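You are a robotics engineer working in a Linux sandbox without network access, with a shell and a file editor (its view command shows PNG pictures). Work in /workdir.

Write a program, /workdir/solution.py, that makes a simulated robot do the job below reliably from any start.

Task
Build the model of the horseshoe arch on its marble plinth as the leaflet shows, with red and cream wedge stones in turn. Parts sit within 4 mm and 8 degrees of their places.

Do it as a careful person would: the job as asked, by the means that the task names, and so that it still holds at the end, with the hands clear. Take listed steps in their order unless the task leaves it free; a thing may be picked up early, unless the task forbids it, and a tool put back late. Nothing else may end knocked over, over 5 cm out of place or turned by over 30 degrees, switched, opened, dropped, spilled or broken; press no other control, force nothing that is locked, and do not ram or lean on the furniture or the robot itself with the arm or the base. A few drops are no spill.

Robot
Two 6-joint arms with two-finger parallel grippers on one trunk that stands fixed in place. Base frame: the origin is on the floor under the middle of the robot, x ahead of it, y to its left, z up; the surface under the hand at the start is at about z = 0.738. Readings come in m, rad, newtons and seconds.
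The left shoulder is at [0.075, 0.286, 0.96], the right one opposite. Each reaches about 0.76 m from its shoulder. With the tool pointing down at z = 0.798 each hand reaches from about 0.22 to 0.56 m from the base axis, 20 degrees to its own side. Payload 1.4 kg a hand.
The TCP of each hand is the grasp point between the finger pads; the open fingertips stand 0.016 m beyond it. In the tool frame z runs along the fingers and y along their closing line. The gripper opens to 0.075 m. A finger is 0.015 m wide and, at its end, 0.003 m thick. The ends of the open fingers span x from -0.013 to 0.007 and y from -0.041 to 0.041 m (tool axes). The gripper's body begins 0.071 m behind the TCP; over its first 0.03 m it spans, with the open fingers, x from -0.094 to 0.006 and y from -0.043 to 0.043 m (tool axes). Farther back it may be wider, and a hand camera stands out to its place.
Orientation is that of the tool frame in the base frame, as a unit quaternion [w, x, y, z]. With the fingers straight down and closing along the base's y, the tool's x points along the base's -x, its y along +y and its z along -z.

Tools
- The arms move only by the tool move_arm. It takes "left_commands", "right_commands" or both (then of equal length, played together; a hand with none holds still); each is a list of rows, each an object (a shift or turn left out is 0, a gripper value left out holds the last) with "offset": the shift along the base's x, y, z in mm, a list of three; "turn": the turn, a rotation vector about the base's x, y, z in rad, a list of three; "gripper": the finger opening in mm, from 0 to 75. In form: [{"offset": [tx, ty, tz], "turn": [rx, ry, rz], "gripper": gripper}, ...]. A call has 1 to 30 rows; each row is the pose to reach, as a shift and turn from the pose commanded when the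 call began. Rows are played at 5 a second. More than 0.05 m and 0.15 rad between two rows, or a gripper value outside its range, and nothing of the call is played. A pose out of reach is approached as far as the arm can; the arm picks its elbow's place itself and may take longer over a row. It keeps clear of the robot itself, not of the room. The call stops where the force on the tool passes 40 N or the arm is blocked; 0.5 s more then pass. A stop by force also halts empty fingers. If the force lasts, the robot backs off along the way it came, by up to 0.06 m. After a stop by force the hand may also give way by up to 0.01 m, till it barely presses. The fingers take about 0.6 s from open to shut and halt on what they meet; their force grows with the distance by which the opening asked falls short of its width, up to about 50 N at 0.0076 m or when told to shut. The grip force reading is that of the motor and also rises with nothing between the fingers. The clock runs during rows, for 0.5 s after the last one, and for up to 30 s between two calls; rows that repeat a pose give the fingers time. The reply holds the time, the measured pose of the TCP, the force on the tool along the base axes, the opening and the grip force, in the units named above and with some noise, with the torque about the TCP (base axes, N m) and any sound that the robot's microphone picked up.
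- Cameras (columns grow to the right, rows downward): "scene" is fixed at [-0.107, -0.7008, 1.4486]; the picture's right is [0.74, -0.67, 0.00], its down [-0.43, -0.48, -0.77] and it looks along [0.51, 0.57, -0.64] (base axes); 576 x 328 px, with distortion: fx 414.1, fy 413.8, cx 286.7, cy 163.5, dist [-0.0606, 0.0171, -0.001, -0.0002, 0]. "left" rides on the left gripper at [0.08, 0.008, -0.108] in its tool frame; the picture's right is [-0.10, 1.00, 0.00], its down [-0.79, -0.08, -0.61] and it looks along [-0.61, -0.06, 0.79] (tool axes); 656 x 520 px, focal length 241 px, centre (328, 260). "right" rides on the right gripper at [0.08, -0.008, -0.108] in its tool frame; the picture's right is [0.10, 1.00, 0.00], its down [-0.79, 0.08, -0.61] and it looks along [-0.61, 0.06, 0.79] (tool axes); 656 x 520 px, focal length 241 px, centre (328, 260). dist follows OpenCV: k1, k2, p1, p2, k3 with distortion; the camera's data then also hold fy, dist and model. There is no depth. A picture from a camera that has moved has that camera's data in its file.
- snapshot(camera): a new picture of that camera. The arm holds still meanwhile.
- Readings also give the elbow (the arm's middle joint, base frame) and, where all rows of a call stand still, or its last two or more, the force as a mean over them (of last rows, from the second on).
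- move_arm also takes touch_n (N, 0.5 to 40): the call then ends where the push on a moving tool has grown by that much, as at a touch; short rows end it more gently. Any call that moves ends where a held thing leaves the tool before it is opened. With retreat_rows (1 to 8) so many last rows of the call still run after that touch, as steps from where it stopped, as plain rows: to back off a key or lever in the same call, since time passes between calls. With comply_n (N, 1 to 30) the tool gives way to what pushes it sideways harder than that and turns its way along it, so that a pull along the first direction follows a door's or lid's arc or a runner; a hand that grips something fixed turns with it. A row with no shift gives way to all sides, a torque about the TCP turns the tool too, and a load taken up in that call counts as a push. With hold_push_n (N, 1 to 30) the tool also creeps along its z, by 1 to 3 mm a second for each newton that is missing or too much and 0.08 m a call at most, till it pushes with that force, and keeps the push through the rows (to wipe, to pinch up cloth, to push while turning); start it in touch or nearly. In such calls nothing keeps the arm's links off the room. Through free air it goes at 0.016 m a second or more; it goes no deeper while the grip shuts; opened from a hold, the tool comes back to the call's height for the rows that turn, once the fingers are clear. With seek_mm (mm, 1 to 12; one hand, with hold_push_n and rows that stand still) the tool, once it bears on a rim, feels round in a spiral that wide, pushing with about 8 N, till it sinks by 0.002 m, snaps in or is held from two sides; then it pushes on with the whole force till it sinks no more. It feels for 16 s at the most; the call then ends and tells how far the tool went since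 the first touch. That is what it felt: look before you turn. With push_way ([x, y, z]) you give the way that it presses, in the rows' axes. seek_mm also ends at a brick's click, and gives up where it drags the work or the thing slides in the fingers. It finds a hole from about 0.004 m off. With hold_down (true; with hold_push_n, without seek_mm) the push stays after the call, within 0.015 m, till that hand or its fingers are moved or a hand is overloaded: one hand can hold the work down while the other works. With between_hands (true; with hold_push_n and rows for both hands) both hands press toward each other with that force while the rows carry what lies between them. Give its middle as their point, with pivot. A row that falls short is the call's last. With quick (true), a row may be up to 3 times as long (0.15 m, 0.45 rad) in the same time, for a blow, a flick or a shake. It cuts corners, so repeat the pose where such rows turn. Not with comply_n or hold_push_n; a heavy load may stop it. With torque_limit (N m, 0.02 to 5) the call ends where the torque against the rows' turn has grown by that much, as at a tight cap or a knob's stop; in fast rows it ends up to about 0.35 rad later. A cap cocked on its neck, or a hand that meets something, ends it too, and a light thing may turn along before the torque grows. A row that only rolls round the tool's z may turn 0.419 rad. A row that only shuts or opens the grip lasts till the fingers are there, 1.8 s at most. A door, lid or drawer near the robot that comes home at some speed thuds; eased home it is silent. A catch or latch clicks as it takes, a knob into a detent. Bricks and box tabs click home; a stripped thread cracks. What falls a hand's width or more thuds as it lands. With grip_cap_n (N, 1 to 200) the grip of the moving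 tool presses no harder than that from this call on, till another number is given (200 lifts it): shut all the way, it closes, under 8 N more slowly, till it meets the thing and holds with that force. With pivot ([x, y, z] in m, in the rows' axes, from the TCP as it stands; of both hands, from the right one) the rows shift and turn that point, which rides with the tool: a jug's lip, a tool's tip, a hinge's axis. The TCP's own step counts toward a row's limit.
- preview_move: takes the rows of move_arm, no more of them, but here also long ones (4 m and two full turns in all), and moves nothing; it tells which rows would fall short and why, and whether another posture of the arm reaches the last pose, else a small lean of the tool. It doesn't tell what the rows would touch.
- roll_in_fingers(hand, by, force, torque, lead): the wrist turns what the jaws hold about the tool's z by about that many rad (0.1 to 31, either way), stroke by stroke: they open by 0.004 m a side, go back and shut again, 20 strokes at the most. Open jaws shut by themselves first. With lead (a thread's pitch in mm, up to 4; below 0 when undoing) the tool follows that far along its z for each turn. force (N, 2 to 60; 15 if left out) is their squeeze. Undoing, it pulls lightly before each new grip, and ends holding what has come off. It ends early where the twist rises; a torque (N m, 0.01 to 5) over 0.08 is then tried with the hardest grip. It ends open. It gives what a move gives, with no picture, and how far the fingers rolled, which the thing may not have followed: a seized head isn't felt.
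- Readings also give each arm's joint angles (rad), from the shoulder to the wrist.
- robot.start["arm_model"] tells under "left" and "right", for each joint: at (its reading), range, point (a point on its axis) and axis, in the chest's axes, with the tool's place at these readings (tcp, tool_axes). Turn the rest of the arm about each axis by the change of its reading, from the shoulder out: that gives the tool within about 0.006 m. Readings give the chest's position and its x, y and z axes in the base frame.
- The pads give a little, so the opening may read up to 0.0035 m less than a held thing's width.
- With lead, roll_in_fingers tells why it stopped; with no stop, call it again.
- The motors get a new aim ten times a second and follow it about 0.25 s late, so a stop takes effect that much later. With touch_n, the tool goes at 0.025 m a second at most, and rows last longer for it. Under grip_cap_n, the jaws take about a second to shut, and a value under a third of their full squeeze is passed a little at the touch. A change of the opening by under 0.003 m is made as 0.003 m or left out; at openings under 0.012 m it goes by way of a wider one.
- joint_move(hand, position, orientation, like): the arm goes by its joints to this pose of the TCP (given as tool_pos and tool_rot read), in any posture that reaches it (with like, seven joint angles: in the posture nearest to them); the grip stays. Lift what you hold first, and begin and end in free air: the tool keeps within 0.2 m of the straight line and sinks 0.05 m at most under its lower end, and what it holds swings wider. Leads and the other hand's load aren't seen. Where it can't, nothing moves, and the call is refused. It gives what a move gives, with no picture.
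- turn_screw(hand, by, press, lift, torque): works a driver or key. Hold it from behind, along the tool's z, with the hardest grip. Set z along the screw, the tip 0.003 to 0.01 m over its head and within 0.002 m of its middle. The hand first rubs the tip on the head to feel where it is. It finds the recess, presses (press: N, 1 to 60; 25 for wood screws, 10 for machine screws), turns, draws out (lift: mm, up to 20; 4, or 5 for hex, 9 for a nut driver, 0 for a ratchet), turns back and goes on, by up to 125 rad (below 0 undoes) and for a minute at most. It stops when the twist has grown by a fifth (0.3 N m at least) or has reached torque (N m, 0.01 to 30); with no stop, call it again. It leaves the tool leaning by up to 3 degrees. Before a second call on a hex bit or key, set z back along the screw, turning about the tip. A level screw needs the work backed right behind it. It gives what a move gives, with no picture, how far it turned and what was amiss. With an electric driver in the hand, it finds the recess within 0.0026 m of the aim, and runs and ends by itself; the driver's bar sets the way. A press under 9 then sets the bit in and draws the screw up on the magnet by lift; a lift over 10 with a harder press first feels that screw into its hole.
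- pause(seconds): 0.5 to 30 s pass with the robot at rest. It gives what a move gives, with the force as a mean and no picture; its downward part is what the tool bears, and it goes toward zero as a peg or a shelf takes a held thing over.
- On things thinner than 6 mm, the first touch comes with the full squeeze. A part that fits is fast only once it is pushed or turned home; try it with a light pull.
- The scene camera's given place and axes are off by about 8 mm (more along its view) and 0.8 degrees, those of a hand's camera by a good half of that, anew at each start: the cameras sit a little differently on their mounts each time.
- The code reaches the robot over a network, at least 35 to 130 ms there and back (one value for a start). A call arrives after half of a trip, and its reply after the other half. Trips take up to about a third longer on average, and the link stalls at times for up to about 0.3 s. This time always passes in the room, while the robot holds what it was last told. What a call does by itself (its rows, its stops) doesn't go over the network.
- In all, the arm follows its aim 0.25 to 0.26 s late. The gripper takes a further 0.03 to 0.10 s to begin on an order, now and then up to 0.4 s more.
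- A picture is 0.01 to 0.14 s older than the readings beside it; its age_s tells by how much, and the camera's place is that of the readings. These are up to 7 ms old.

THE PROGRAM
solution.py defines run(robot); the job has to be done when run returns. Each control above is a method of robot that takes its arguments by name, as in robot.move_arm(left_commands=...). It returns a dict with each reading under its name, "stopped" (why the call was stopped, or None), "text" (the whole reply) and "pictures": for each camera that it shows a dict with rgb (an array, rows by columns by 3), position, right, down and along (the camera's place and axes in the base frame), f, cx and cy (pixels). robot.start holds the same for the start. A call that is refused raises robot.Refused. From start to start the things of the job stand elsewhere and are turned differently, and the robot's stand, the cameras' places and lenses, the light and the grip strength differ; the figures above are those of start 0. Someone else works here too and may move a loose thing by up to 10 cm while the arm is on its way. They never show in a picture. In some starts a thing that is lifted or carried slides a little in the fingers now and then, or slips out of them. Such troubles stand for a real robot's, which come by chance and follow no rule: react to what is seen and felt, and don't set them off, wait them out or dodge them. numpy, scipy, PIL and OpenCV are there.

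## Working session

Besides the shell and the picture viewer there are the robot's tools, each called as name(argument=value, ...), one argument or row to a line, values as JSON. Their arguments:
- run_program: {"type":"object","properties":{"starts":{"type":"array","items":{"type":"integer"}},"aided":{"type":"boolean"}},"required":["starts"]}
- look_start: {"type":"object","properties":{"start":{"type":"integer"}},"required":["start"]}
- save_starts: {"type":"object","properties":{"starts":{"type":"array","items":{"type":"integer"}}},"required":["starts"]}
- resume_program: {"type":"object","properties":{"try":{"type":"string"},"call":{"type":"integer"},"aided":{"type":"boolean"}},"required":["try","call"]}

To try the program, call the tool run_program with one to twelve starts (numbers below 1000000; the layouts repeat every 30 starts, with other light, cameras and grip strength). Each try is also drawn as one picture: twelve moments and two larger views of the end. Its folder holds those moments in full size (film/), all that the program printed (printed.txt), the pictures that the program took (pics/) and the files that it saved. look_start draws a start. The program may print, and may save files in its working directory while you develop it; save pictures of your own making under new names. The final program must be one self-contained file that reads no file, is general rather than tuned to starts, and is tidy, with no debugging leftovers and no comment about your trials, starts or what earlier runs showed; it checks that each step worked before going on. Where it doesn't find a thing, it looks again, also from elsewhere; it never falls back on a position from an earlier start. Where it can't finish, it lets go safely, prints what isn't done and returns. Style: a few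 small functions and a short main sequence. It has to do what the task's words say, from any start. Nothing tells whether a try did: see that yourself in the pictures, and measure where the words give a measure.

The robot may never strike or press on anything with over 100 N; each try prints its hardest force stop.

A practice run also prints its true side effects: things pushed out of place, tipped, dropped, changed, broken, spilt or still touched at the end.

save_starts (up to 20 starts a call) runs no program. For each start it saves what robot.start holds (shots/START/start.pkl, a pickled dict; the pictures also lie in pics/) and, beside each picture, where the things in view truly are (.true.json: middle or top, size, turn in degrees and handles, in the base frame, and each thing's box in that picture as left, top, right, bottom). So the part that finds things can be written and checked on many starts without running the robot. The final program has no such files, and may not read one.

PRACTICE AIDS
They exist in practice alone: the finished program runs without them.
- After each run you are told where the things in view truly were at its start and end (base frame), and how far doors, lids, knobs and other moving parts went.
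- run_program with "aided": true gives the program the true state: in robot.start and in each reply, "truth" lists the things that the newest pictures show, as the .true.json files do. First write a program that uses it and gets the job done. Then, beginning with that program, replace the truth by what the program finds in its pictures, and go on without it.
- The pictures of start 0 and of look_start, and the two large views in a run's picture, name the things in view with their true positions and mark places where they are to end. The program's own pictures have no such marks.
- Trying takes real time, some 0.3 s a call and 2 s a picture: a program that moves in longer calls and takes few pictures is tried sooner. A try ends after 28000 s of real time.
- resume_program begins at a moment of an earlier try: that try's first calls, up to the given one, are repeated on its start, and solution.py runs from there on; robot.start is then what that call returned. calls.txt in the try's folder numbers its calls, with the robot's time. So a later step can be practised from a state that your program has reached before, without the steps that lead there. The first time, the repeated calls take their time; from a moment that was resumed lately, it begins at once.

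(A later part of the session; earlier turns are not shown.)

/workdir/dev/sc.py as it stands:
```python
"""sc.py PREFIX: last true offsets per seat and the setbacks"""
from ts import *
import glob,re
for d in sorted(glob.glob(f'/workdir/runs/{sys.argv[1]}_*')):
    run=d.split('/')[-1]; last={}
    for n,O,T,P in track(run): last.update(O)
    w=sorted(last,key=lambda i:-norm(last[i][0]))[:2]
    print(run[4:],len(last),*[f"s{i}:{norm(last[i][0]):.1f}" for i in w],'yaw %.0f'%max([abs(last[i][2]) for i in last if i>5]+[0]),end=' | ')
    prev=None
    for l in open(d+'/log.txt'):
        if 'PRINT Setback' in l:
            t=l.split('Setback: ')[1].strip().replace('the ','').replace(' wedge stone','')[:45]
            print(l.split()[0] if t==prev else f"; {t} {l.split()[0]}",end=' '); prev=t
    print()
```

```bash
cd /workdir/dev; export OMP_NUM_THREADS=1; python sc.py 047 | head -60; wc -l src/*.py; cat cfg.json; cat lg.sh
```

```text
start1003 1 s0:0.8 yaw 0 | ; column foot was not between fingers 133 164 
start1009 15 s10:1.6 s14:1.5 yaw 0 | 
start1028 15 s10:1.8 s1:1.6 yaw 1 | ; red slipped out of fingers 394 ; cream slid in fingers 510 ; cream slipped out of fingers 668 
start1029 15 s10:2.3 s15:1.2 yaw 1 | ; cream slipped out of fingers 469 
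start1031 15 s10:2.3 s8:1.2 yaw 1 | 
start1044 8 s6:1.5 s2:1.2 yaw 0 | 
start1056 7 s6:1.3 s3:1.1 yaw 0 | ; arm fell short 89 102 115 ; a springer block was not found 400 440 482 522 ; springer block is not on its seat 552 ; a springer block was not found 594 636 680 722 ; hand does not get to its place 746 
start1068 5 s0:0.7 s2:0.7 yaw 0 | ; column foot was not between fingers 75 
start1071 15 s13:2.5 s11:2.0 yaw 1 | 
start1073 16 s0:1.4 s9:1.4 yaw 2 | 
start25 14 s10:2.0 s15:1.9 yaw 2 | 
start65 0 yaw 0 | ; hand does not get to its place 48 
   161 src/10_geometry.py
   253 src/20_parts.py
   291 src/30_belief.py
   389 src/40_finding.py
   386 src/50_planning.py
   655 src/60_acting.py
  2135 total
{"max_time": 4500, "trace": ["survey", "look_at", "inspect", "pick", "place", "advance_to", "push_home", "set_aside", "make_room", "pull_rod", "draw_plinth_near", "fetch_shut_in", "shove", "raise_panel", "free"]}#!/bin/bash
# lg.sh RUN from to [width] [grep -v pattern]
awk -v a=$2 -v b=$3 '$1>=a && $1<=b {$2="";$3="";print}' /workdir/runs/$1/log.txt | grep -vE "${5:-== advance|-> True|plan_transfer|END seat}" | sed -E 's/ +/ /g; s/\[ /[/g; s/\. / /g; s/\.\]/]/g' | cut -c1-${4:-140}
```

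```bash
cd /workdir/dev; cat src/10_geometry.py src/20_parts.py
```

```text
"""Builds the model of the horseshoe arch on its plinth.

The hand cameras match edge models of the parts to the pictures.  One Kalman filter holds
the poses of all things together with the errors of the arms.  Each part is then carried to
its seat, if need be by way of a free spot on the table, and every step is checked by sight.
Lengths are in metres, except in the tables of shapes, which are in millimetres.
"""
from contextlib import suppress
from copy import copy
from itertools import product

import cv2
import numpy as np
from numpy.linalg import inv, norm
from scipy.spatial import ConvexHull, cKDTree
from scipy.spatial.transform import Rotation

MM = 0.001
TABLE = 0.738  # The world frame is tied to the table top; the arms' height above it is estimated.
X, Y, Z = np.eye(3)
RANDOM = np.random.default_rng(0)


class Setback(Exception):
    """A step did not work; the scene has to be looked at and planned anew."""


# ---------------------------------------------------------------- geometry

def pose(place=(0, 0, 0), turn=(0, 0, 0)):
    """4x4 transforms from positions and rotation vectors, which may be stacked."""
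    place, turn = np.broadcast_arrays(np.asarray(place, float), np.asarray(turn, float))
    T = np.zeros(place.shape[:-1] + (4, 4))
    matrices = Rotation.from_rotvec(turn.reshape(-1, 3).copy()).as_matrix()
    T[..., :3, :3], T[..., :3, 3], T[..., 3, 3] = matrices.reshape(place.shape + (3,)), place, 1
    return T


def spins(axis, count, span=2 * np.pi):
    return pose(turn=np.outer(np.arange(count) * span / count, axis))


def apply(T, points):
    return np.asarray(points) @ np.swapaxes(T[..., :3, :3], -1, -2) + (
        T[:3, 3] if T.ndim == 2 else T[..., None, :3, 3])


def moved(T, shift, turn=(0, 0, 0)):
    """T shifted, and turned about its own origin, along the axes of its parent."""
    result = pose(turn=turn) @ T + pose(shift) - np.eye(4)
    result[..., :3, 3] = T[..., :3, 3] + shift
    return result


def step_to(A, B):
    """The shift and turn that take pose A to pose B."""
    turn = Rotation.from_matrix(B[..., :3, :3] @ np.swapaxes(A[..., :3, :3], -1, -2))
    return B[..., :3, 3] - A[..., :3, 3], turn.as_rotvec()


def unit(v):
    return v / np.maximum(norm(v, axis=-1, keepdims=True), 1e-12)


def turn_onto(a, b):
    """The shortest turn that takes direction a to direction b."""
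    axis = np.cross(a, b)
    return unit(axis if norm(axis) > 1e-9 else Y) * np.arctan2(norm(axis), np.dot(a, b))


def grid(*axes):
    return np.stack(np.meshgrid(*axes, indexing="ij"), -1).reshape(-1, len(axes)).astype(float)


def span(reach, step):
    return np.arange(-round(reach / step), round(reach / step) + 1) * step


# ---------------------------------------------------------------- shapes

def lathe(profile, x=0, sides=36):
    """The rings of a round body with the given (radius, height) profile."""
    a = np.arange(sides) * 2 * np.pi / sides
    return np.array([np.c_[x + r * np.cos(a), r * np.sin(a), 0 * a + z] for r, z in profile]) * MM


def prism(profile, front, back):
    """The two rings of a prism with the given (x, z) profile."""
    x, z = np.array(profile, float).T
    return np.array([np.c_[x, 0 * x + y, z] for y in (front, back)]) * MM


def box(x, y, z):
    return prism([(x[0], z[0]), (x[1], z[0]), (x[1], z[1]), (x[0], z[1])], *y)


def body_edges(rings):
    """Each edge of a body as its two ends and the normals of the faces that meet there."""
    ahead, axis = np.roll(rings, -1, 1), unit(rings[-1].mean(0) - rings[0].mean(0))
    sense = np.sign(np.cross(rings[0], ahead[0]).sum(0) @ axis)
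    walls = sense * unit(np.cross(ahead[:-1] - rings[:-1], rings[1:] - rings[:-1]))
    cap = np.broadcast_to(axis, walls[:1].shape)
    faces = np.concatenate([-cap, walls, cap])
    around = np.stack([rings, ahead, faces[:-1], faces[1:]], 2)
    along = np.stack([rings[:-1], rings[1:], walls, np.roll(walls, 1, 1)], 2)
    return np.concatenate([around, along]).reshape(-1, 4, 3)


def line_on(points, normal):
    """The edges of a line that is drawn on a face."""
    normals = np.broadcast_to(normal, points[1:].shape)
    return np.stack([points[:-1], points[1:], normals, normals], 1)


def skin(corners, spacing):
    """Points spread over the convex hull of the corners."""
    triangles = corners[ConvexHull(corners).simplices]
    areas = norm(np.cross(*np.swapaxes(triangles[:, 1:] - triangles[:, :1], 0, 1)), axis=1)
    picks = RANDOM.choice(len(areas), int(areas.sum() / spacing ** 2), p=areas / areas.sum())
    return np.einsum("ij,ijk->ik", RANDOM.dirichlet([1, 1, 1], len(picks)), triangles[picks])


class Shape:
    """Points on the edges of a thing, and the convex pieces that it fills."""

    def __init__(self, bodies, lines=(), pieces=None, spacing=3 * MM):
        edges = np.concatenate([body_edges(body) for body in bodies] + list(lines))
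        counts = np.ceil(norm(edges[:, 1] - edges[:, 0], axis=1) / spacing).astype(int)
        share = np.concatenate([(np.arange(n) + 0.5) / n for n in counts])[:, None]
        edges = np.repeat(edges, counts, 0)
        self.points = edges[:, 0] * (1 - share) + edges[:, 1] * share
        self.tangents, self.normals = unit(edges[:, 1] - edges[:, 0]), edges[:, 2:]
        fold = (edges[:, 2] * edges[:, 3]).sum(1)
        self.sharp = (fold < 0.9) | (fold > 0.99999)
        self.pieces = [piece.reshape(-1, 3) for piece in pieces or bodies]
        self.planes = [np.unique(ConvexHull(p).equations.round(6), axis=0) for p in self.pieces]
        self.corners = np.concatenate(self.pieces)
        self.skin = np.concatenate([self.points] + [skin(p, spacing) for p in self.pieces])
        self.middle = (self.points.min(0) + self.points.max(0)) / 2
        self.radius = norm(self.corners - self.middle, axis=1).max()

    def hides(self, eye, points, margin):
        """Which of the points this shape, grown by the margin, hides from the eye."""
        rays = points - eye
        nearest = np.clip(rays @ (self.middle - eye) / (rays * rays).sum(1), 0, 1)
        close = norm(eye + rays * nearest[:, None] - self.middle, axis=1) < self.radius + margin
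        hidden = np.zeros(len(points), bool)
        for planes in self.planes if close.any() else ():
            slope = rays[close] @ planes[:, :3].T + 1e-12
            cut = (margin - planes[:, :3] @ eye - planes[:, 3]) / slope
            enters = np.where(slope < 0, cut, 0).max(1).clip(min=0)
            hidden[close] |= enters < np.where(slope > 0, cut, 1).min(1).clip(max=1)
        return hidden

    def edges_seen(self, eye):
        """Indices of the edge points that show from the eye."""
        facing = np.einsum("ijk,ik->ij", self.normals, unit(eye - self.points))
        seen = np.flatnonzero((facing.prod(1) < 0) | self.sharp & (facing.min(1) > 0.12))
        return seen[~self.hides(eye, self.points[seen], -0.4 * MM)]


# ---------------------------------------------------------------- the kit

ROD_X, ROD_TOP, PLINTH_TOP = 72, 160, 22
ARCH_CENTRE, STONE_RADIUS = 27.5, 74.1  # above the tympanum's foot; of a wedge's middle
PINCH = np.array([-0.5, 0, 11]) * MM  # the point of the tool frame that is put on a part's grip
POINTING_DOWN = pose(turn=np.pi * Y)


class Kind:
    """A kind of thing: its shape and colour, how it can lie and how it can be held.

    weight: in newtons
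    likes:  turns that leave it looking the same
    downs:  its directions that can point down on the table, the usual one first
    steady: in how many of these it can be set down
    grips:  (point between the pads, closing direction, width, cost); those that cost
            2 or more only serve to bring it to a better place on the table
    """

    def __init__(self, name, shape, colour="pale", likes=spins(Z, 1), downs=(-Z,), steady=1, grips=(), weight=0):
        self.name, self.shape, self.colour, self.likes, self.weight = name, shape, colour, likes, weight
        self.round, self.steady = len(likes) > 2, steady
        self.clearness = {"teal": 0.75, "black": 0.9}.get(colour, 1)  # dark things show fewer edges
        self.rests = [self.resting(unit(np.array(down, float))) for down in downs]
        grasps = [(pose(np.multiply(point, MM), turn_onto(Y, closing)) @ lean @ POINTING_DOWN
                   @ flip @ pose(-PINCH), width * MM, cost)
                  for point, closing, width, cost in grips
                  for lean, flip in product(spins(Y, 60), spins(Z, 1 if len(likes) > 1 else 2))]
        self.grasps, self.widths, self.costs = (np.array([g[i] for g in grasps]) for i in range(3))
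        self.margins = np.ones(len(grasps))

    def offset(self, A, B):
        """The distance and the angle between two poses of it, as far as they can be told apart."""
        angle = (norm(turn_onto(A[:3, 2], B[:3, 2])) if self.round
                 else norm(step_to(A @ self.likes, B)[1], axis=1).min())
        return norm(apply(A, self.shape.middle) - apply(B, self.shape.middle)), angle

    def near(self, A, B, distance, angle):
        return np.all(np.less(self.offset(A, B), (distance, angle)))

    def held_by(self, grasp, width):
        """This kind with one more grasp: the one by which a hand holds it now, which needs less margin."""
        closing = np.abs(self.grasps[self.costs < 2, :3, 1] @ grasp[:3, 1]).max()
        kind = copy(self)
        kind.grasps, kind.widths = np.r_[self.grasps, [grasp]], np.r_[self.widths, width]
        kind.costs = np.r_[self.costs, 1.5 if self.round or closing > 0.985 else 3]
        kind.margins = np.r_[self.margins, 0.5]
        return kind

    def lies_flat(self, T):
        return any(((T @ self.likes)[:, 2, :3] @ rest[2, :3]).max() > 0.9999 for rest in self.rests)

    def resting(self, down):
        """The pose in which it lies on the table over the origin with that direction down."""
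        T = pose(turn=turn_onto(down, -Z))
        x, y, _ = apply(T, self.shape.middle)
        return moved(T, [-x, -y, TABLE - apply(T, self.shape.corners)[:, 2].min()])


def bore(height):
    rims = lathe([(3.3, 0), (3.3, height)], sides=16)
    return [line_on(np.r_[rim, rim[:1]], normal) for rim, normal in zip(rims, (-Z, Z))]


def turned_part(name, profile, width, heights, downs, steady, weight):
    grips = [((0, 0, z), Y, width, 0.1 * i) for i, z in enumerate(heights)]
    grips += [((share * width, 0, z), Y, width, cost)
              for share, z, cost in ((-0.13, heights[-1], 1), (-0.26, heights[-1], 2), (0.26, 4, 3))]
    shape = Shape([lathe(profile)], bore(profile[-1][1]))
    return Kind(name, shape, likes=spins(Z, 24), downs=downs, steady=steady, grips=grips, weight=weight)


def springer():
    side = np.array([(23, 0), (23, 36), (-16.4, 36), (-16.9, 29), (-18.3, 22), (-20.7, 15),
                     (-24, 8), (-32, 8), (-32, 0)])
    pieces = [prism(side[i], -15, 15) for i in ([0, 1, 2, 4], [0, 4, 6], [0, 6, 7, 8])]
    grips = [((1, 0, 20), Y, 30, 0), ((2, 0, 28), Y, 30, 0.3), ((3, 0, 31), X, 40.5, 1.5),
             ((-12, 0, 28), Y, 30, 2), ((18, 0, 28), Y, 30, 2)]
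    return Kind("springer block", Shape([prism(side, -15, 15)], bore(36), pieces),
                downs=(-Z, X, Z, Y, -Y, (-28, 0, 15.6)), steady=5, grips=grips, weight=1.05)


def tympanum():
    def disc(radius):
        low = np.arcsin(ARCH_CENTRE / radius)
        a = np.linspace(-low, np.pi + low, 40)
        return np.c_[radius * np.cos(a), ARCH_CENTRE + radius * np.sin(a)]

    bodies = [prism(disc(61.4), -18.45, -15.9), prism(disc(55), -15.9, 15.9),
              prism(disc(61.4), 15.9, 18.45)]
    borders = [line_on(ring, face) for ring, face in zip(prism(disc(56.7), -18.45, 18.45), (-Y, Y))]
    grips = [((0, 0, 58), Y, 36.9, 0), ((0, 0, 70), Y, 36.9, 0.4), ((-20, 0, 68), Y, 36.9, 2)]
    return Kind("tympanum panel", Shape(bodies, borders), "teal", spins(Z, 2), (-Z, Y), grips=grips, weight=1.87)


def wedge(name, colour):
    side = [(-9.4, -19.45), (9.4, -19.45), (16.3, 19.45), (-16.3, 19.45)]
    grips = [((0, 0, 4), Y, 30, 0), ((0, 0, 9), Y, 30, 0.2), ((0, 0, 13), Y, 30, 0.8), ((0, 0, 13), X, 32, 3)]
    for s in (1, -1):
        grips += [((5 * s, 0, 11), Y, 30, 0.5), ((3.5 * s, 0, 14), Y, 30, 0.9), ((8 * s, 0, 14), Y, 30, 1),
                  ((3 * s, 6, 0), Z, 38.9, 2), ((3 * s, 6, 0), -Z, 38.9, 2)]
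    return Kind(name, Shape([prism(side, -15, 15)]), colour, spins(Z, 2),
                ((38.9, 0, -6.9), -Z, Y, Z), steady=4, grips=grips, weight=0.68)


FOOT = turned_part("column foot", [(19.6, 0), (19.6, 7.6), (14.5, 16)], 38.5, (7.5, 8.7, 9.8), (-Z, Z, X), 3, 0.46)
SHAFT = turned_part("column shaft", [(11.8, 0), (11.8, 70)], 24, (53, 60), (-Z, X), 2, 0.8)
CAPITAL = turned_part("column capital", [(13.8, 0), (20.75, 12.7), (20.75, 24)], 41, (15, 18),
                      (-Z, Z, X, (12.7, 0, -6.95)), 3, 0.65)
SPRINGER, TYMPANUM = springer(), tympanum()
RED, CREAM = wedge("red wedge stone", "red"), wedge("cream wedge stone", "pale")
STONES = (RED, CREAM)
STOCK = {TYMPANUM: 1, FOOT: 2, SHAFT: 2, CAPITAL: 2, SPRINGER: 2, RED: 5, CREAM: 4}
PLINTH = Kind("marble plinth", colour="black", likes=spins(Z, 2), shape=Shape(
    [box((-129.7, 129.7), (-49.3, 49.3), (0, 21))]  # the bevel makes it look lower than it is
    + [lathe([(3, 21), (3, ROD_TOP - 4), (1, ROD_TOP)], x, 16) for x in (ROD_X, -ROD_X)]))
ROD = Kind("rod", PLINTH.shape, likes=spins(Z, 24),
           grips=[((0, 0, z), Y, 16, z / 40) for z in (35, 45, 55, 65, 75, 88)])
OUTER_FACE = Kind("outer face of a stone", RED.shape, likes=spins(Z, 2), grips=[((0, 0, 26), Y, 0, 0)])
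BESIDE = Kind("floor beside a part", RED.shape, likes=spins(Z, 24), grips=[((0, 0, 11), Y, 0, 0)])
LEAFLET = Kind("leaflet", Shape(
    [], [line_on(np.array([(-97, -210.4, 5), (-97, 210.4, 5), (53.7, 210.4, 265.6),
                           (53.7, -210.4, 265.6), (-97, -210.4, 5)]) * MM, (-0.75 ** 0.5, 0, 0.5))],
    [prism([(-97, 0), (-97, 5), (53.7, 265.6), (97, 0)], -210.4, 210.4)], spacing=8 * MM))


class Seat:
    """A part's place in the plinth's frame, and the ways to bring it there.

    ways:   the part's shifts from the seat on arrival, while aiming and at release, and a cost
    doubts: how far it may shift and turn along its own axes once it is let go, and if it is knocked
    slack:  how far short of the release it may stop and still end up in its place
    low:    whether it is a stone's seat that can be reached by a level push
    """

    def __init__(self, kind, place, turn, ways, doubts, slack, low=False):
        self.kind, self.local = kind, pose(np.multiply(place, MM), turn)
        self.ways = [(np.array(shifts) * MM, cost) for shifts, cost in ways]
        self.doubts, self.slack, self.low = np.array(doubts), slack * MM, low

    def rests_on(self, other):
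        (x, _, z), (other_x, _, other_z) = self.local[:3, 3], other.local[:3, 3]
        return z > other_z and x * other_x >= 0


def rod_seat(kind, side, z):
    above = (ROD_TOP + 5 - z) * Z
    gaps = (2, 20, 35, 48, 60) if kind is FOOT else (1,)  # the rod may bar the palm
    ways = [([above + 12 * Z, above, gap * Z], 0.03 * gap) for gap in gaps]
    doubts = np.multiply([(0.2, 0.2, 0.3, 3, 3, 20), (0.3, 0.3, 2, 5, 5, 200), (0.3, 0.3, 8, 5, 5, 700)],
                         (1, 1, 1, 1, 1, not kind.round))
    return Seat(kind, (side * ROD_X, 0, z), (side < 0) * np.pi * Z, ways, doubts, 4 if kind.round else 2.5)


def stone_seat(kind, lean, centre):
    out = np.array([np.sin(lean), 0, np.cos(lean)])
    up = np.sign(lean) * np.cross(out, Y)
    steep, level = abs(lean) < 0.5, abs(lean) > 1.2
    gap, slack = (3, 2) if steep else (-1, 2.3) if level else (0.3, 1.3)  # a steep stone slides home by itself
    last = [11 * out + 3 * up, gap * out + 0.8 * up]
    ways = [([14 * out + rise * Z, *last], cost) for rise, cost in ((30 if steep else 16, 0), (8, 1))]
    doubts = [(0.7, 0.5, 1.5, 25, 8, 5), (2, 1, 6, 150, 20, 10), (2, 7, 8, 350, 20, 20)]
    return Seat(kind, centre * Z + STONE_RADIUS * out, lean * Y, ways, doubts, slack, abs(lean) > 0.9)


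def building_steps():
    """The seats in the leaflet's order; those of one step may be filled in any order."""
    steps, z = [], PLINTH_TOP
    for kind, height in ((FOOT, 16), (SHAFT, 70), (CAPITAL, 24), (SPRINGER, 8)):
        steps.append([rod_seat(kind, side, z) for side in (1, -1)])
        z += height
    doubts = [(0.6, 0.6, 0.4, 4, 4, 12), (1.5, 2.5, 1.5, 12, 12, 35)]
    steps.append([Seat(TYMPANUM, z * Z, 0 * Z, [([44 * Z, 33 * Z, 0 * Z], 0)], doubts, 2.5)])
    for i, kind in enumerate((RED, CREAM, RED, CREAM, RED)):
        steps.append([stone_seat(kind, np.radians(lean), z + ARCH_CENTRE)
                      for lean in sorted({80 - 20 * i, 20 * i - 80}, reverse=True)])
    return steps


# ---------------------------------------------------------------- the robot's build

SIDES = {"left": 1, "right": -1}
LOWEST = np.array([-2.583, -1.535, 0.35, -1.535, 0.035, -2.059])
HIGHEST = np.array([3.019, 2.059, 3.054, 1.535, 3.106, 2.059])
SHOULDER, UPPER_ARM, FOREARM, CROOK, WRIST = 0.02, 0.264, 0.25224, 0.24018, 0.074
TCP = np.array([0.044, 0, 0.1663])
WEIGHTS = [(1, (0, 0, 0.13), 13.7), (2, (-0.05, 0, 0.12), 9.3), (3, (-0.03, 0, 0.06), 4.4),
           (4, (0, 0, 0.035), 3.9), (5, (0, 0, 0.08), 5.9)]  # link, where its weight acts, and N
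GIVE = np.array([0, 0.55, 0.55, 6, 6, 0]) * 1e-3  # rad per N m that the motors do not see
STIFFNESS = np.array([80, 80, 80, 10, 10, 10])  # N m per rad that a motor trails its command
OPEN = 75 * MM
FINGER_SIDE = np.array([(5.5, 16, 3.5), (-6, 16, 3.5), (-18, 3, 4), (-35, -15, 6), (-51, -28, 8),
                        (-95, -51, 10), (-95, -70, 20), (5.5, -70, 26), (5.5, -46, 25)])  # x, z, thick
FINGERS = {s: Shape([prism(FINGER_SIDE[:, :2], 0, s * FINGER_SIDE[:, 2])], spacing=0.02)
           for s in (1, -1)}
PALM = Shape([box((-94, 12), (-65, 65), (-200, -66))], spacing=0.02)
FINGER_OUTLINE = np.array([(4, 59.8, -42.1), (4, 46.1, -9.4), (5, 40.6, 16.5), (5, 37.8, 15.6),
                           (-6, 37.9, 16.5), (-18, 38, 3.7), (-48, 40.4, -26.5)]) * MM
OPEN_HAND = Kind("open hand", Shape(
    [], [line_on(FINGER_OUTLINE * (1, s, 1), X) for s in (1, -1)], PALM.pieces[:1], 2 * MM))


def link_poses(side, q):
    """The poses of the six links and of the tool, seen from the arm's base."""
    places = [(0, 0, 0), SHOULDER * X, UPPER_ARM * Z, (-0.06, 0, 0.245), WRIST * Z, (0, 0, 0), TCP]
    angles = (q - np.pi / 2 * np.eye(6)[4]) @ np.eye(6, 7)
    links = pose(places, joint_axes(side) * angles[..., None])
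    for i in range(1, 7):
        links[..., i, :, :] = links[..., i - 1, :, :] @ links[..., i, :, :]
    return links


def joint_axes(side):
    return np.array([-side * Z, Y, Y, Y, -side * X, -side * Z, 0 * Z])


def solve_joints(side, T):
    """Joint angles for tool poses seen from the arm's base; out of reach the elbow is all but straight."""
    x, z = T[..., :3, 0], T[..., :3, 2]
    wrist = T[..., :3, 3] - T[..., :3, :3] @ TCP
    heading = np.arctan2(wrist[..., 1], wrist[..., 0])
    c, s = np.cos(heading), np.sin(heading)
    pitch = np.arctan2(z[..., 0] * c + z[..., 1] * s, z[..., 2]) % (2 * np.pi)
    swing = np.arcsin(np.clip(z[..., 1] * c - z[..., 0] * s, -1, 1))
    out = np.hypot(wrist[..., 0], wrist[..., 1]) - SHOULDER - WRIST * np.sin(pitch)
    up = wrist[..., 2] - WRIST * np.cos(pitch)
    cosine = (out ** 2 + up ** 2 - UPPER_ARM ** 2 - FOREARM ** 2) / (2 * UPPER_ARM * FOREARM)
    elbow = np.arccos(np.clip(cosine, -1, np.cos(0.06)))
    lift = np.arctan2(out, up) - np.arctan2(FOREARM * np.sin(elbow), UPPER_ARM + FOREARM * np.cos(elbow))
    unrolled = np.stack([np.cos(pitch) * c, np.cos(pitch) * s, -np.sin(pitch)], -1)
    roll = np.arctan2((np.cross(unrolled, x) * z).sum(-1), (unrolled * x).sum(-1))
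    return np.stack([-side * heading, lift, elbow + CROOK, pitch - lift - elbow - CROOK,
                     np.pi / 2 + side * swing, -side * roll], -1)


def stretch(q):
    """From 0 to 1, how near the arm is to being straight, where its readings err in other ways."""
    return np.clip((0.8 - q[..., 2]) / 0.35, 0, 1)


def joint_torques(side, q, weights):
    links = link_poses(side, q)
    axes = np.einsum("ijk,ik->ij", links[:6, :3, :3], joint_axes(side)[:6])
    return sum((np.cross(apply(links[i], centre) - links[:6, :3, 3], -weight * Z) * axes).sum(1) * (np.arange(6) <= i)
               for i, centre, weight in weights)


def sag(side, q):
    """How far the arm's weight bends each joint beyond its reading."""
    torque = joint_torques(side, q, WEIGHTS)
    return torque * GIVE + 0.002 * np.tanh(torque / 0.05)
```

```bash
cd /workdir/dev; cat src/50_planning.py
```

```text
# ---------------------------------------------------------------- planning

GAPE = 14 * MM  # how much wider than a part the fingers open
HOVER = 0.04
TRANSFER_COST = 3
TRUNK = np.concatenate([skin(box(*extent).reshape(-1, 3), 0.012) for extent in (  # beam, post and shoulders
    ((60, 166), (-432, 432), (780, 877)), ((60, 95), (-25, 25), (877, 1300)),
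    ((40, 100), (250, 350), (877, 1025)), ((40, 100), (-350, -250), (877, 1025)))])
HAND_BALLS = np.array([(x, y, -83, 12) for x in (-83, -64, -44, -24, -5) for y in (-40, -20, 0, 20, 40)]
                      + [(x, 0, -73, 3) for x in range(-92, 5, 5)]
                      + [(-44, 0, z, 34) for z in (-115, -145, -175)]
                      + [(x, 0, -124, 12) for x in (0, 20, 40, 60)]
                      + [(86, y, -117, 19) for y in (-20, 0, 20)]) * MM
HAND_CORNERS = np.r_[HAND_BALLS[[0, 4, 20, 24, -3, -1]], grid((5.5, -6), (18, -18), [16], [0]) * MM,
                     grid([-95], (18, -18), [-51], [2]) * MM]
SIGHT = np.linspace((0.08, 0, -0.108), PINCH, 30)[4:-4]  # the line from the camera to the fingertips


def finger_balls(width, opening):
    """Points (x, y, z, radius) on the fingers in all places from one opening to the other."""
    corners = np.roll(FINGER_SIDE, 1, 0)[:7] * MM
    line = np.concatenate([np.linspace(a, b, int(norm(b - a) / (4 * MM)) + 1, endpoint=False)
                           for a, b in zip(corners, corners[1:])])
    x, z, thick = line[(line[:, 1] > -0.016) | (np.arange(len(line)) % 2 == 0)].T
    layers = np.linspace(width / 2 + 0 * thick, opening / 2 + thick, 3)
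    return np.concatenate([np.c_[x, s * y, z, 2 * MM * (z < -0.016)] for y in layers for s in (1, -1)])


def arm_balls(links):
    """Centres and radii of balls round the forearm and the wrist."""
    places = {2: [(-0.03, 0, 0), (-0.06, 0, 0.06), (-0.06, 0, 0.11), (-0.06, 0, 0.16), (-0.06, 0, 0.2)],
              3: [(0, 0, 0), (-0.04, 0, 0.035), (-0.062, 0, WRIST)]}
    centres = np.concatenate([apply(links[:, i], points) for i, points in places.items()], 1)
    return centres, np.full(centres.shape[1], 0.044)


def leeway(q):
    return np.minimum(q - LOWEST, HIGHEST - q).min(-1)


def surface(things):
    return np.concatenate([TRUNK] + [apply(thing.pose(), thing.kind.shape.skin) for thing in things])


def arm_surface(arm):
    links = arm.links_now()
    centres = np.r_[arm_balls(links[None])[0][0], apply(links[-1], HAND_BALLS[:, :3]), links[:, :3, 3]]
    return (centres[:, None] + 0.05 * unit(RANDOM.normal(size=(60, 3)))).reshape(-1, 3)


class Room:
    """What an arm must not touch: the table, and surfaces given as points."""

    def __init__(self, *surfaces):
        self.tree = cKDTree(np.concatenate(surfaces), leafsize=32)

    def clearance(self, links, balls, enough):
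        """For each posture, the gap between the room and the arm with these balls on its tool.

        Where the tool is the only link given, only the hand is checked.
        """
        gap = np.full(len(links), float(enough))
        hand = [HAND_BALLS[-10:], HAND_BALLS[25:-10], HAND_BALLS[:25], balls[::5], balls]
        for group in [None] * (links.shape[1] > 1) + hand:
            for some in np.array_split(np.flatnonzero(gap > 0), len(gap) // 500 + 1):
                centres, radii = arm_balls(links[some]) if group is None else (
                    apply(links[some, -1], group[:, :3]), group[:, 3])
                distance = self.tree.query(centres, eps=0.03, distance_upper_bound=enough + radii.max())[0]
                height = (centres[..., 2] - TABLE) * np.where(radii > 0, 1, 2.2)  # fingertips may go lower
                gap[some] = np.minimum(gap[some], (np.minimum(distance, height) - radii).min(1))
        return gap.clip(min=0)

    def blinds(self, tools):
        """For each tool pose, whether the room keeps the camera from seeing the fingertips."""
        return np.isfinite(self.tree.query(apply(tools, SIGHT), distance_upper_bound=3 * MM)[0]).any(1)


def route(arm, room, start, goal, balls):
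    """Joint postures from start to goal, by way of a raised posture near each, or None."""
    def raised(q):
        T = arm.links(q)[-1]
        inward = unit((arm.socket - T)[:3, 3] * (1, 1, 0))
        shifts = grid([0.03, 0.07, 0.12, 0.18, 0.25, 0.32], [0, 0.12]) @ [Z, inward]
        return [q, *arm.joints_for(moved(T, shifts)).clip(LOWEST + 0.08, HIGHEST - 0.08)]

    def leg(a, b):
        ends = link_poses(arm.side, np.array([a, b]))
        length = norm(ends[0, -1, :3, 3] - ends[1, -1, :3, 3]) + 0.1 * norm(b - a)
        gap = room.clearance(arm.links(np.linspace(a, b, int(length / 0.012) + 2)), balls, 0.035)
        floor = np.clip(min(gap[0] if a is start else 1, gap[-1] if b is goal else 1) - 1.5 * MM, None, 8 * MM)
        return length * (1 + 25 * np.mean((1 - gap / 0.035) ** 2)) if gap.min() > floor else np.inf

    best = (np.inf, None)
    firsts, lasts = [(leg(start, a), a) for a in raised(start)], [(leg(b, goal), b) for b in raised(goal)]
    for (up, a), (down, b) in sorted(product(firsts, lasts), key=lambda pair: pair[0][0] + pair[1][0]):
        if up + down + 0.2 * norm(b - a) < best[0]:
            best = min(best, (up + leg(a, b) + down, [start, a, b, goal]), key=lambda way: way[0])
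    return best[1]


class Station:
    """A pose at which a part is taken or left, with the cost of each arm and grasp there.

    The shifts lead in from free air.  The owner is the part that is taken, or the seat.  A wide
    station is turned against its part, which the fingers turn square as they shut from wide open.
    """

    def __init__(self, kind, T, arms, room, shifts=(HOVER * Z, 0 * Z), cost=0, owner=None, wide=False):
        self.kind, self.pose, self.arms, self.room = kind, T, arms, room
        self.shifts, self.owner, self.wide, self.checked = np.array(shifts), owner, wide, False
        self.again = self  # the station at which the part is taken after it was left here
        tools = T @ kind.likes @ kind.grasps[:, None]
        usable = tools[..., 2, 2] < -0.2
        if isinstance(owner, Seat):
            usable = (tools[..., 2, 2] < 0.3) & (kind.costs[:, None] < 2)
        usable &= (tools[..., 2, :3] @ HAND_CORNERS[:, :3].T - HAND_CORNERS[:, 3]).min(2) + tools[..., 2, 3] > (
            TABLE + MM - self.shifts[:, 2].min())
        self.costs = np.full((len(arms), *usable.shape), np.inf, np.float32)
        for costs, arm in zip(self.costs, arms):
            q = arm.joints_for(self.path(tools[usable]))
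            free, needed = leeway(q).min(0), 0.04 * kind.margins[usable.nonzero()[0]]
            costs[usable] = np.where(free > needed, 2 * np.exp(-free.clip(0) / 0.1), np.inf)
            costs[usable] += (0.7 / q[..., 2].min(0)) ** 4  # a stretched arm is unsteady
            failures = sum(np.exp(-(((tools - failed) * (3, 3, 3, 30)) ** 2).sum((2, 3))) for failed in arm.failures)
            costs += failures * (1 + failures)
        tilt = np.arccos(-tools[..., 2, 2].clip(-1, 1))
        self.costs += cost + TRANSFER_COST / 2 + kind.costs[:, None] + 0.4 * tilt ** 2

    def path(self, tools):
        return tools + (pose(self.shifts) - np.eye(4))[:, None]

    def check(self):
        """Adds what it costs to come near other things."""
        for (costs, arm), width in product(zip(self.costs, self.arms), set(self.kind.widths)):
            grasp, like = np.nonzero(np.isfinite(costs) & (self.kind.widths == width)[:, None])
            if len(grasp) and not self.checked:
                tools = self.path(self.pose @ self.kind.likes[like] @ self.kind.grasps[grasp])
                q = solve_joints(arm.side, inv(arm.base.pose()) @ tools)
                links = arm.base.pose() @ link_poses(arm.side, q.reshape(-1, 6))
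                balls = finger_balls(OPEN, OPEN) if self.wide else finger_balls(width, width + GAPE * bool(width))
                gap = self.room.clearance(links, balls, 12 * MM).reshape(q.shape[:2]).min(0)
                spare = gap / MM - 1.3 - 1.2 * self.kind.margins[grasp]
                costs[grasp, like] += np.where(spare > 0, 2.5 * (1 - gap / (12 * MM)) ** 3 + np.exp(-spare), np.inf)
                if isinstance(self.owner, Seat) and not self.kind.round:
                    costs[grasp, like] += 1.5 * self.room.blinds(links[-len(grasp):, -1])
        self.checked = True
        return self

    def hold(self, choice):
        """The arm, the tool's pose in the part's frame, and the width, for a choice of grasp."""
        arm, grasp = np.unravel_index(choice, self.costs.shape[:2])
        like = self.kind.likes[self.costs[arm, grasp].argmin()]
        return self.arms[arm], like @ self.kind.grasps[grasp], self.kind.widths[grasp]

    def blame(self, choice):
        """Makes later plans avoid this choice of grasp here."""
        arm, grasp, _ = self.hold(choice)
        arm.failures.append(self.pose @ grasp)


def cheapest_chain(layers):
    """The cheapest way through one station of each layer, as cost, stations and grasps."""
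    def leave_and_take(station):
        return station.costs.min(2).ravel(), station.again.costs.min(2).ravel()

    if not all(layers):
        return np.inf, [], []
    tables = {id(layer): np.array([leave_and_take(station) for station in layer]) for layer in layers}
    while True:
        total, trail = np.zeros(len(layers[0])), []
        for before, after in zip(layers, layers[1:]):
            taken = total[:, None] + tables[id(before)][:, 1]
            left = taken.min(0) + tables[id(after)][:, 0]
            total = left.min(1)
            trail.append((taken.argmin(0), left.argmin(1)))
        if np.isinf(total.min()):
            return np.inf, [], []
        picks, choices = [total.argmin()], []
        for origin, choice in reversed(trail):
            choices.insert(0, choice[picks[0]])
            picks.insert(0, origin[choices[0]])
        if all(layer[i].checked for layer, i in zip(layers, picks)):
            return total.min(), [layer[i] for layer, i in zip(layers, picks)], choices
        for layer, i in zip(layers, picks):
            if not layer[i].checked:
                layer[i].check().again.check()
                tables[id(layer)][i] = leave_and_take(layer[i])


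def floor_space(world):
    """A function that tells how much free table there is round points, where the things were laid out."""
    taken = cKDTree(np.concatenate([surface(world.standing()), *world.reserved])[::3, :2])
    return lambda points: np.minimum(taken.query(points[:, :2])[0], world.inside(points) + 0.045)


def free_spots(world, space):
    """Roomy places on the table that do not lie behind the plinth."""
    cells = world.cells[::3, ::3].reshape(-1, 3) * (1, 1, 0)
    x, y, _ = (cells - world.plinth.middle()).T
    room, spots = space(cells) * (x < np.abs(y) - 0.18), []
    while len(spots) < 20 and room.max() > 0.04:
        spots.append(cells[room.argmax()])
        room[norm(cells - spots[-1], axis=1) < 0.06] = 0
    return spots


def stops_for(world, arms, kind, rests, tips=(), gap=0.5 * MM):
    """Stations at which a part can be let go on the table: in these resting poses, or tipped from the first."""
    room, space, stops = Room(surface(world.standing())), floor_space(world), []
    ways = [(rest, rest) for rest in rests]
    ways += [(kind.resting(-(pose(turn=tip * Y) @ rests[0])[2, :3]), rests[0]) for tip in tips]
    for (rank, spot), (i, (left, rest)) in product(enumerate(free_spots(world, space)), enumerate(ways)):
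        cost = min(i, 1) + 0.02 * rank + np.exp((np.min(world.ground, 0)[0] - spot[0]) / 0.04)
        for T in pose(spot) @ spins(Z, 1 if kind.round and abs(left[2, 2]) > 0.99 else 12):
            if space(apply(T @ left, kind.shape.skin[::5])).min() > 0.014:
                stops.append(Station(kind, T @ left, arms, room, (HOVER * Z, gap * Z), cost))
                if gap > MM or left is not rest:
                    stops[-1].again = Station(kind, T @ rest, arms, room, cost=cost)
    return stops


def sources_for(arms, part, others, shift=0 * Z):
    """Stations at which a part can be taken from the table among these surfaces: square on, or else askew."""
    T, middle, stations = moved(part.pose(), shift), part.middle() + shift, []
    askew = [turn for turn in span(0.6, 0.15) if turn and not part.kind.round]
    for turns, leans, bearable in (([0], [0], 4.5), (askew, [0], 8), ([0], (-1, 1), 8), (askew, (-1, 1), 0)):
        room = turns and Room(others, *[apply(T, part.kind.shape.skin)] * any(turns))
        stations += [Station(part.kind, pose(middle, 0.035 * lean * Y) @ pose(turn=turn * Z) @ pose(-middle) @ T,
                             arms, room, cost=abs(lean) + bool(turn) + 6 * abs(turn), owner=part, wide=bool(turn))
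                     for turn, lean in product(turns, leans)]
        if any(station.check().costs.min() < bearable for station in stations):
            break
    return stations


def source_in_hand(arms, part):
    """The station of a part that a hand holds already."""
    kind = part.kind.held_by(inv(part.relative()), part.parent.width)
    station = Station(kind, part.pose(), arms, None, owner=part)
    station.costs[:], station.checked = np.inf, True
    station.costs[arms.index(part.parent), -1] = 0
    return station


def plan_transfer(world, arms, parts, seats):
    """The stations and grasps by which one of the parts gets to a seat, or with no seats aside."""
    sources, axes = [], world.plinth.pose()[:3, :3].T
    for part in parts:
        others = surface(world.standing(part))
        if part.parent in arms:
            sources.append(source_in_hand(arms, part))
        elif part.parent:
            sources += [Station(part.kind, part.pose(), arms, Room(others), (shifts - shifts[-1]) @ axes, owner=part)
                        for shifts, _ in part.seat.ways[:1]]
        else:
            sources += sources_for(arms, part, others)
    kind, room = sources[0].kind, Room(surface(t for t in world.standing() if not t.parent or t not in parts))
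    goals = [Station(kind, world.plinth.pose() @ seat.local, arms, room, shifts @ axes, cost, seat)
             for seat in seats for shifts, cost in seat.ways]
    best = cheapest_chain([sources, goals])
    usual = kind.rests[:2 if parts[0].kind in STONES else 1]
    tips = () if kind.round or parts[0].kind is TYMPANUM else (0.25, -0.25)
    for ways in ((usual,), (kind.rests[:kind.steady] if world.upset else usual, tips), (usual, (), 4 * MM)):
        stops = []
        for count in (1, 2, 3) if any(np.isfinite(source.costs.min()) for source in sources) else ():
            if best[0] > (count + 1.5) * TRANSFER_COST:
                stops = stops or stops_for(world, arms, kind, *ways)
                layers = [sources] + [stops] * count + [goals] * bool(seats)
                best = min(best, cheapest_chain(layers), key=lambda plan: plan[0])
        if best[1]:
            break
    return best[1:]


def cost_to_take(arms, part, others, shift=0 * Z):
    return min(station.check().costs.min() for station in sources_for(arms, part, others, shift))


def plan_shove(world, arms, part):
    """A station beside a part, and the shift by which shut fingers shove it to where it can be taken."""
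    others, body = surface(world.standing(part)), apply(part.pose(), part.kind.shape.skin)
    under, best = np.r_[part.middle()[:2], body[:, 2].min()], (np.inf, None, None)
    room, beside, body = Room(others), Room(others, body), body[body[:, 2] > under[2] + 5 * MM]
    gap = min(room.tree.query(body)[0].min(), 4 * MM) - MM
    for length, way in product((0.03, 0.06, 0.1, 0.14), spins(Z, 16)[:, :3, 0]):
        inside = world.inside(under + np.outer((0, length), way))
        if 60 * length < best[0] and inside[1] > min(inside[0], 0) and room.tree.query(
                np.linspace(body, body + length * way, 12)[:, ::4])[0].min() > gap:
            cost = 60 * length + cost_to_take(arms, part, others, 0.8 * length * way)
            if cost < best[0]:
                start, shift = pose(under + (((body - under) @ way).min() - 0.013) * way), (length + 0.008) * way
                station = Station(BESIDE, start, arms, beside).check()
                station.costs += Station(BESIDE, start, arms, room, (shift / 2, shift, shift + HOVER * Z)).check().costs
                best = min(best, (cost + station.costs.min() - 6, station, shift), key=lambda plan: plan[0])
    return best[1:]


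def blockers(world, arms, part):
    """Loose parts that have to go before this one can be taken."""
    staying = [thing for thing in world.standing() if thing not in world.loose()]
    going = []
    if np.isfinite(cost_to_take(arms, part, surface(staying))):
        for other in sorted(world.loose(), key=lambda other: -norm(other.middle() - part.middle()))[:-1]:
            far = norm(other.middle() - part.middle()) > 0.3
            free = far or np.isfinite(cost_to_take(arms, part, surface(staying + [other])))
            (staying if free else going).append(other)
    return going


def free_grasps(steps):
    """For each seat from the springers on, the tool poses that the model itself leaves free."""
    ground = pose((1, 0, TABLE))
    built, result = [apply(ground, PLINTH.shape.skin)], []
    for step in steps:
        room = Room(*built)
        for seat in step:
            kind = seat.kind
            built.append(apply(ground @ seat.local, kind.shape.skin))
            if not kind.round:
                tools = (seat.local @ kind.likes @ kind.grasps[kind.costs < 1.2, None]).reshape(-1, 4, 4)
                tools = tools + (pose(seat.ways[-1][0]) - np.eye(4))[:, None]
                balls = finger_balls(kind.widths[0], kind.widths[0] + GAPE)
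                gap = room.clearance(ground @ tools[-1, :, None], balls, 4 * MM)
                result.append(tools[0, (gap > 3 * MM) & (tools[0, :, 2, 2] < 0.3)])
    return result


def sweep(start, goal):
    """Points of the table that the plinth passes over between two poses."""
    slab = PLINTH.shape.skin[PLINTH.shape.skin[:, 2] < 2 * MM][::3]
    return np.linspace(apply(start, slab), apply(goal, slab), 5)[1:].reshape(-1, 3)


def plan_stand(world, arms, grasps):
    """A nearby pose in which the arms reach all seats of the plinth, or None if it may stay."""
    def awkwardness(T):
        return sum(8 / (0.1 + sum((leeway(arm.joints_for(T @ tools)) > 0.07).sum() for arm in arms)) ** 1.5
                   for tools in grasps)

    now = world.plinth.pose()
    best = (awkwardness(now) - 1.5, None)
    if best[0] > 0:
        leaflet = cKDTree(surface([world.leaflet])[:, :2])
        for x, y, turn in grid(span(0.042, 0.0105), span(0.042, 0.021), span(0.36, 0.06)):
            T = moved(now, (x, y, 0), turn * Z)
            if x < 0.005 and np.hypot(x, y) < 0.043 and leaflet.query(sweep(now, T)[:, :2])[0].min() > 0.008:
                cost = awkwardness(T) + abs(turn) + 5 * abs(y) + 0.4 * len(in_the_way(world, sweep(now, T)))
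                best = min(best, (cost, T), key=lambda stand: stand[0])
    return best[1]


def in_the_way(world, points):
    tree = cKDTree(points[:, :2])
    return [part for part in world.loose()
            if tree.query(apply(part.pose(), part.kind.shape.corners)[:, :2])[0].min() < 0.012]


def viewpoint(world, arms, point, used, ideal=None):
    """An arm and a tool pose that show the point, not from where it was looked at before.

    The camera comes near the ideal place; with none it looks down from a forearm's length.
    """
    room, best = Room(surface(world.standing())), (np.inf, None, None)
    for arm in arms:
        turn, radius, z = grid(span(0.9, 0.15), np.arange(0.14, 0.56, 0.04), (1, 1.05, 1.1, 1.15)).T
        outward = pose(turn=np.outer(turn, Z))[:, :3, :3] @ unit((point - arm.socket[:3, 3]) * (1, 1, 0))
        eyes = arm.socket[:3, 3] * (1, 1, 0) + outward * radius[:, None] + np.outer(z, Z)
        rays = unit(point - eyes)
        right = unit(np.cross(Z + outward * 0.7, rays))
        cameras = pose(eyes)
        cameras[:, :3, :3] = np.stack([right, np.cross(rays, right), rays], 2)
        tools = cameras @ pose(turn=-0.36 * X) @ inv(arm.mount)
        q = arm.joints_for(tools)
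        costs = 0.08 * norm(q - arm.q, axis=1) + (3 * np.abs(norm(point - eyes, axis=1) - 0.36) + rays[:, 2]
                                                  if ideal is None else 6 * norm(eyes - ideal, axis=1))
        for eye in used:
            costs += np.exp(-(norm(eyes - eye, axis=1) / 0.13) ** 2)
        safe = (tools[:, 2, 3] > 0.92) if world.leaflet else (tools[:, 2, 3] > 1.03) & (radius < 0.31)
        costs[~safe | (leeway(q) < 0.1) | (stretch(q - 0.1) > 0) | (eyes[:, 0] < 0.18)] = np.inf
        for i in np.argsort(costs):
            if costs[i] < best[0] and not world.hidden(point, eyes[i]) and room.clearance(
                    arm.links(q[i])[None], finger_balls(OPEN, OPEN), 0.05) >= 0.05:
                best = (costs[i], arm, tools[i])
    return best[1:]
```

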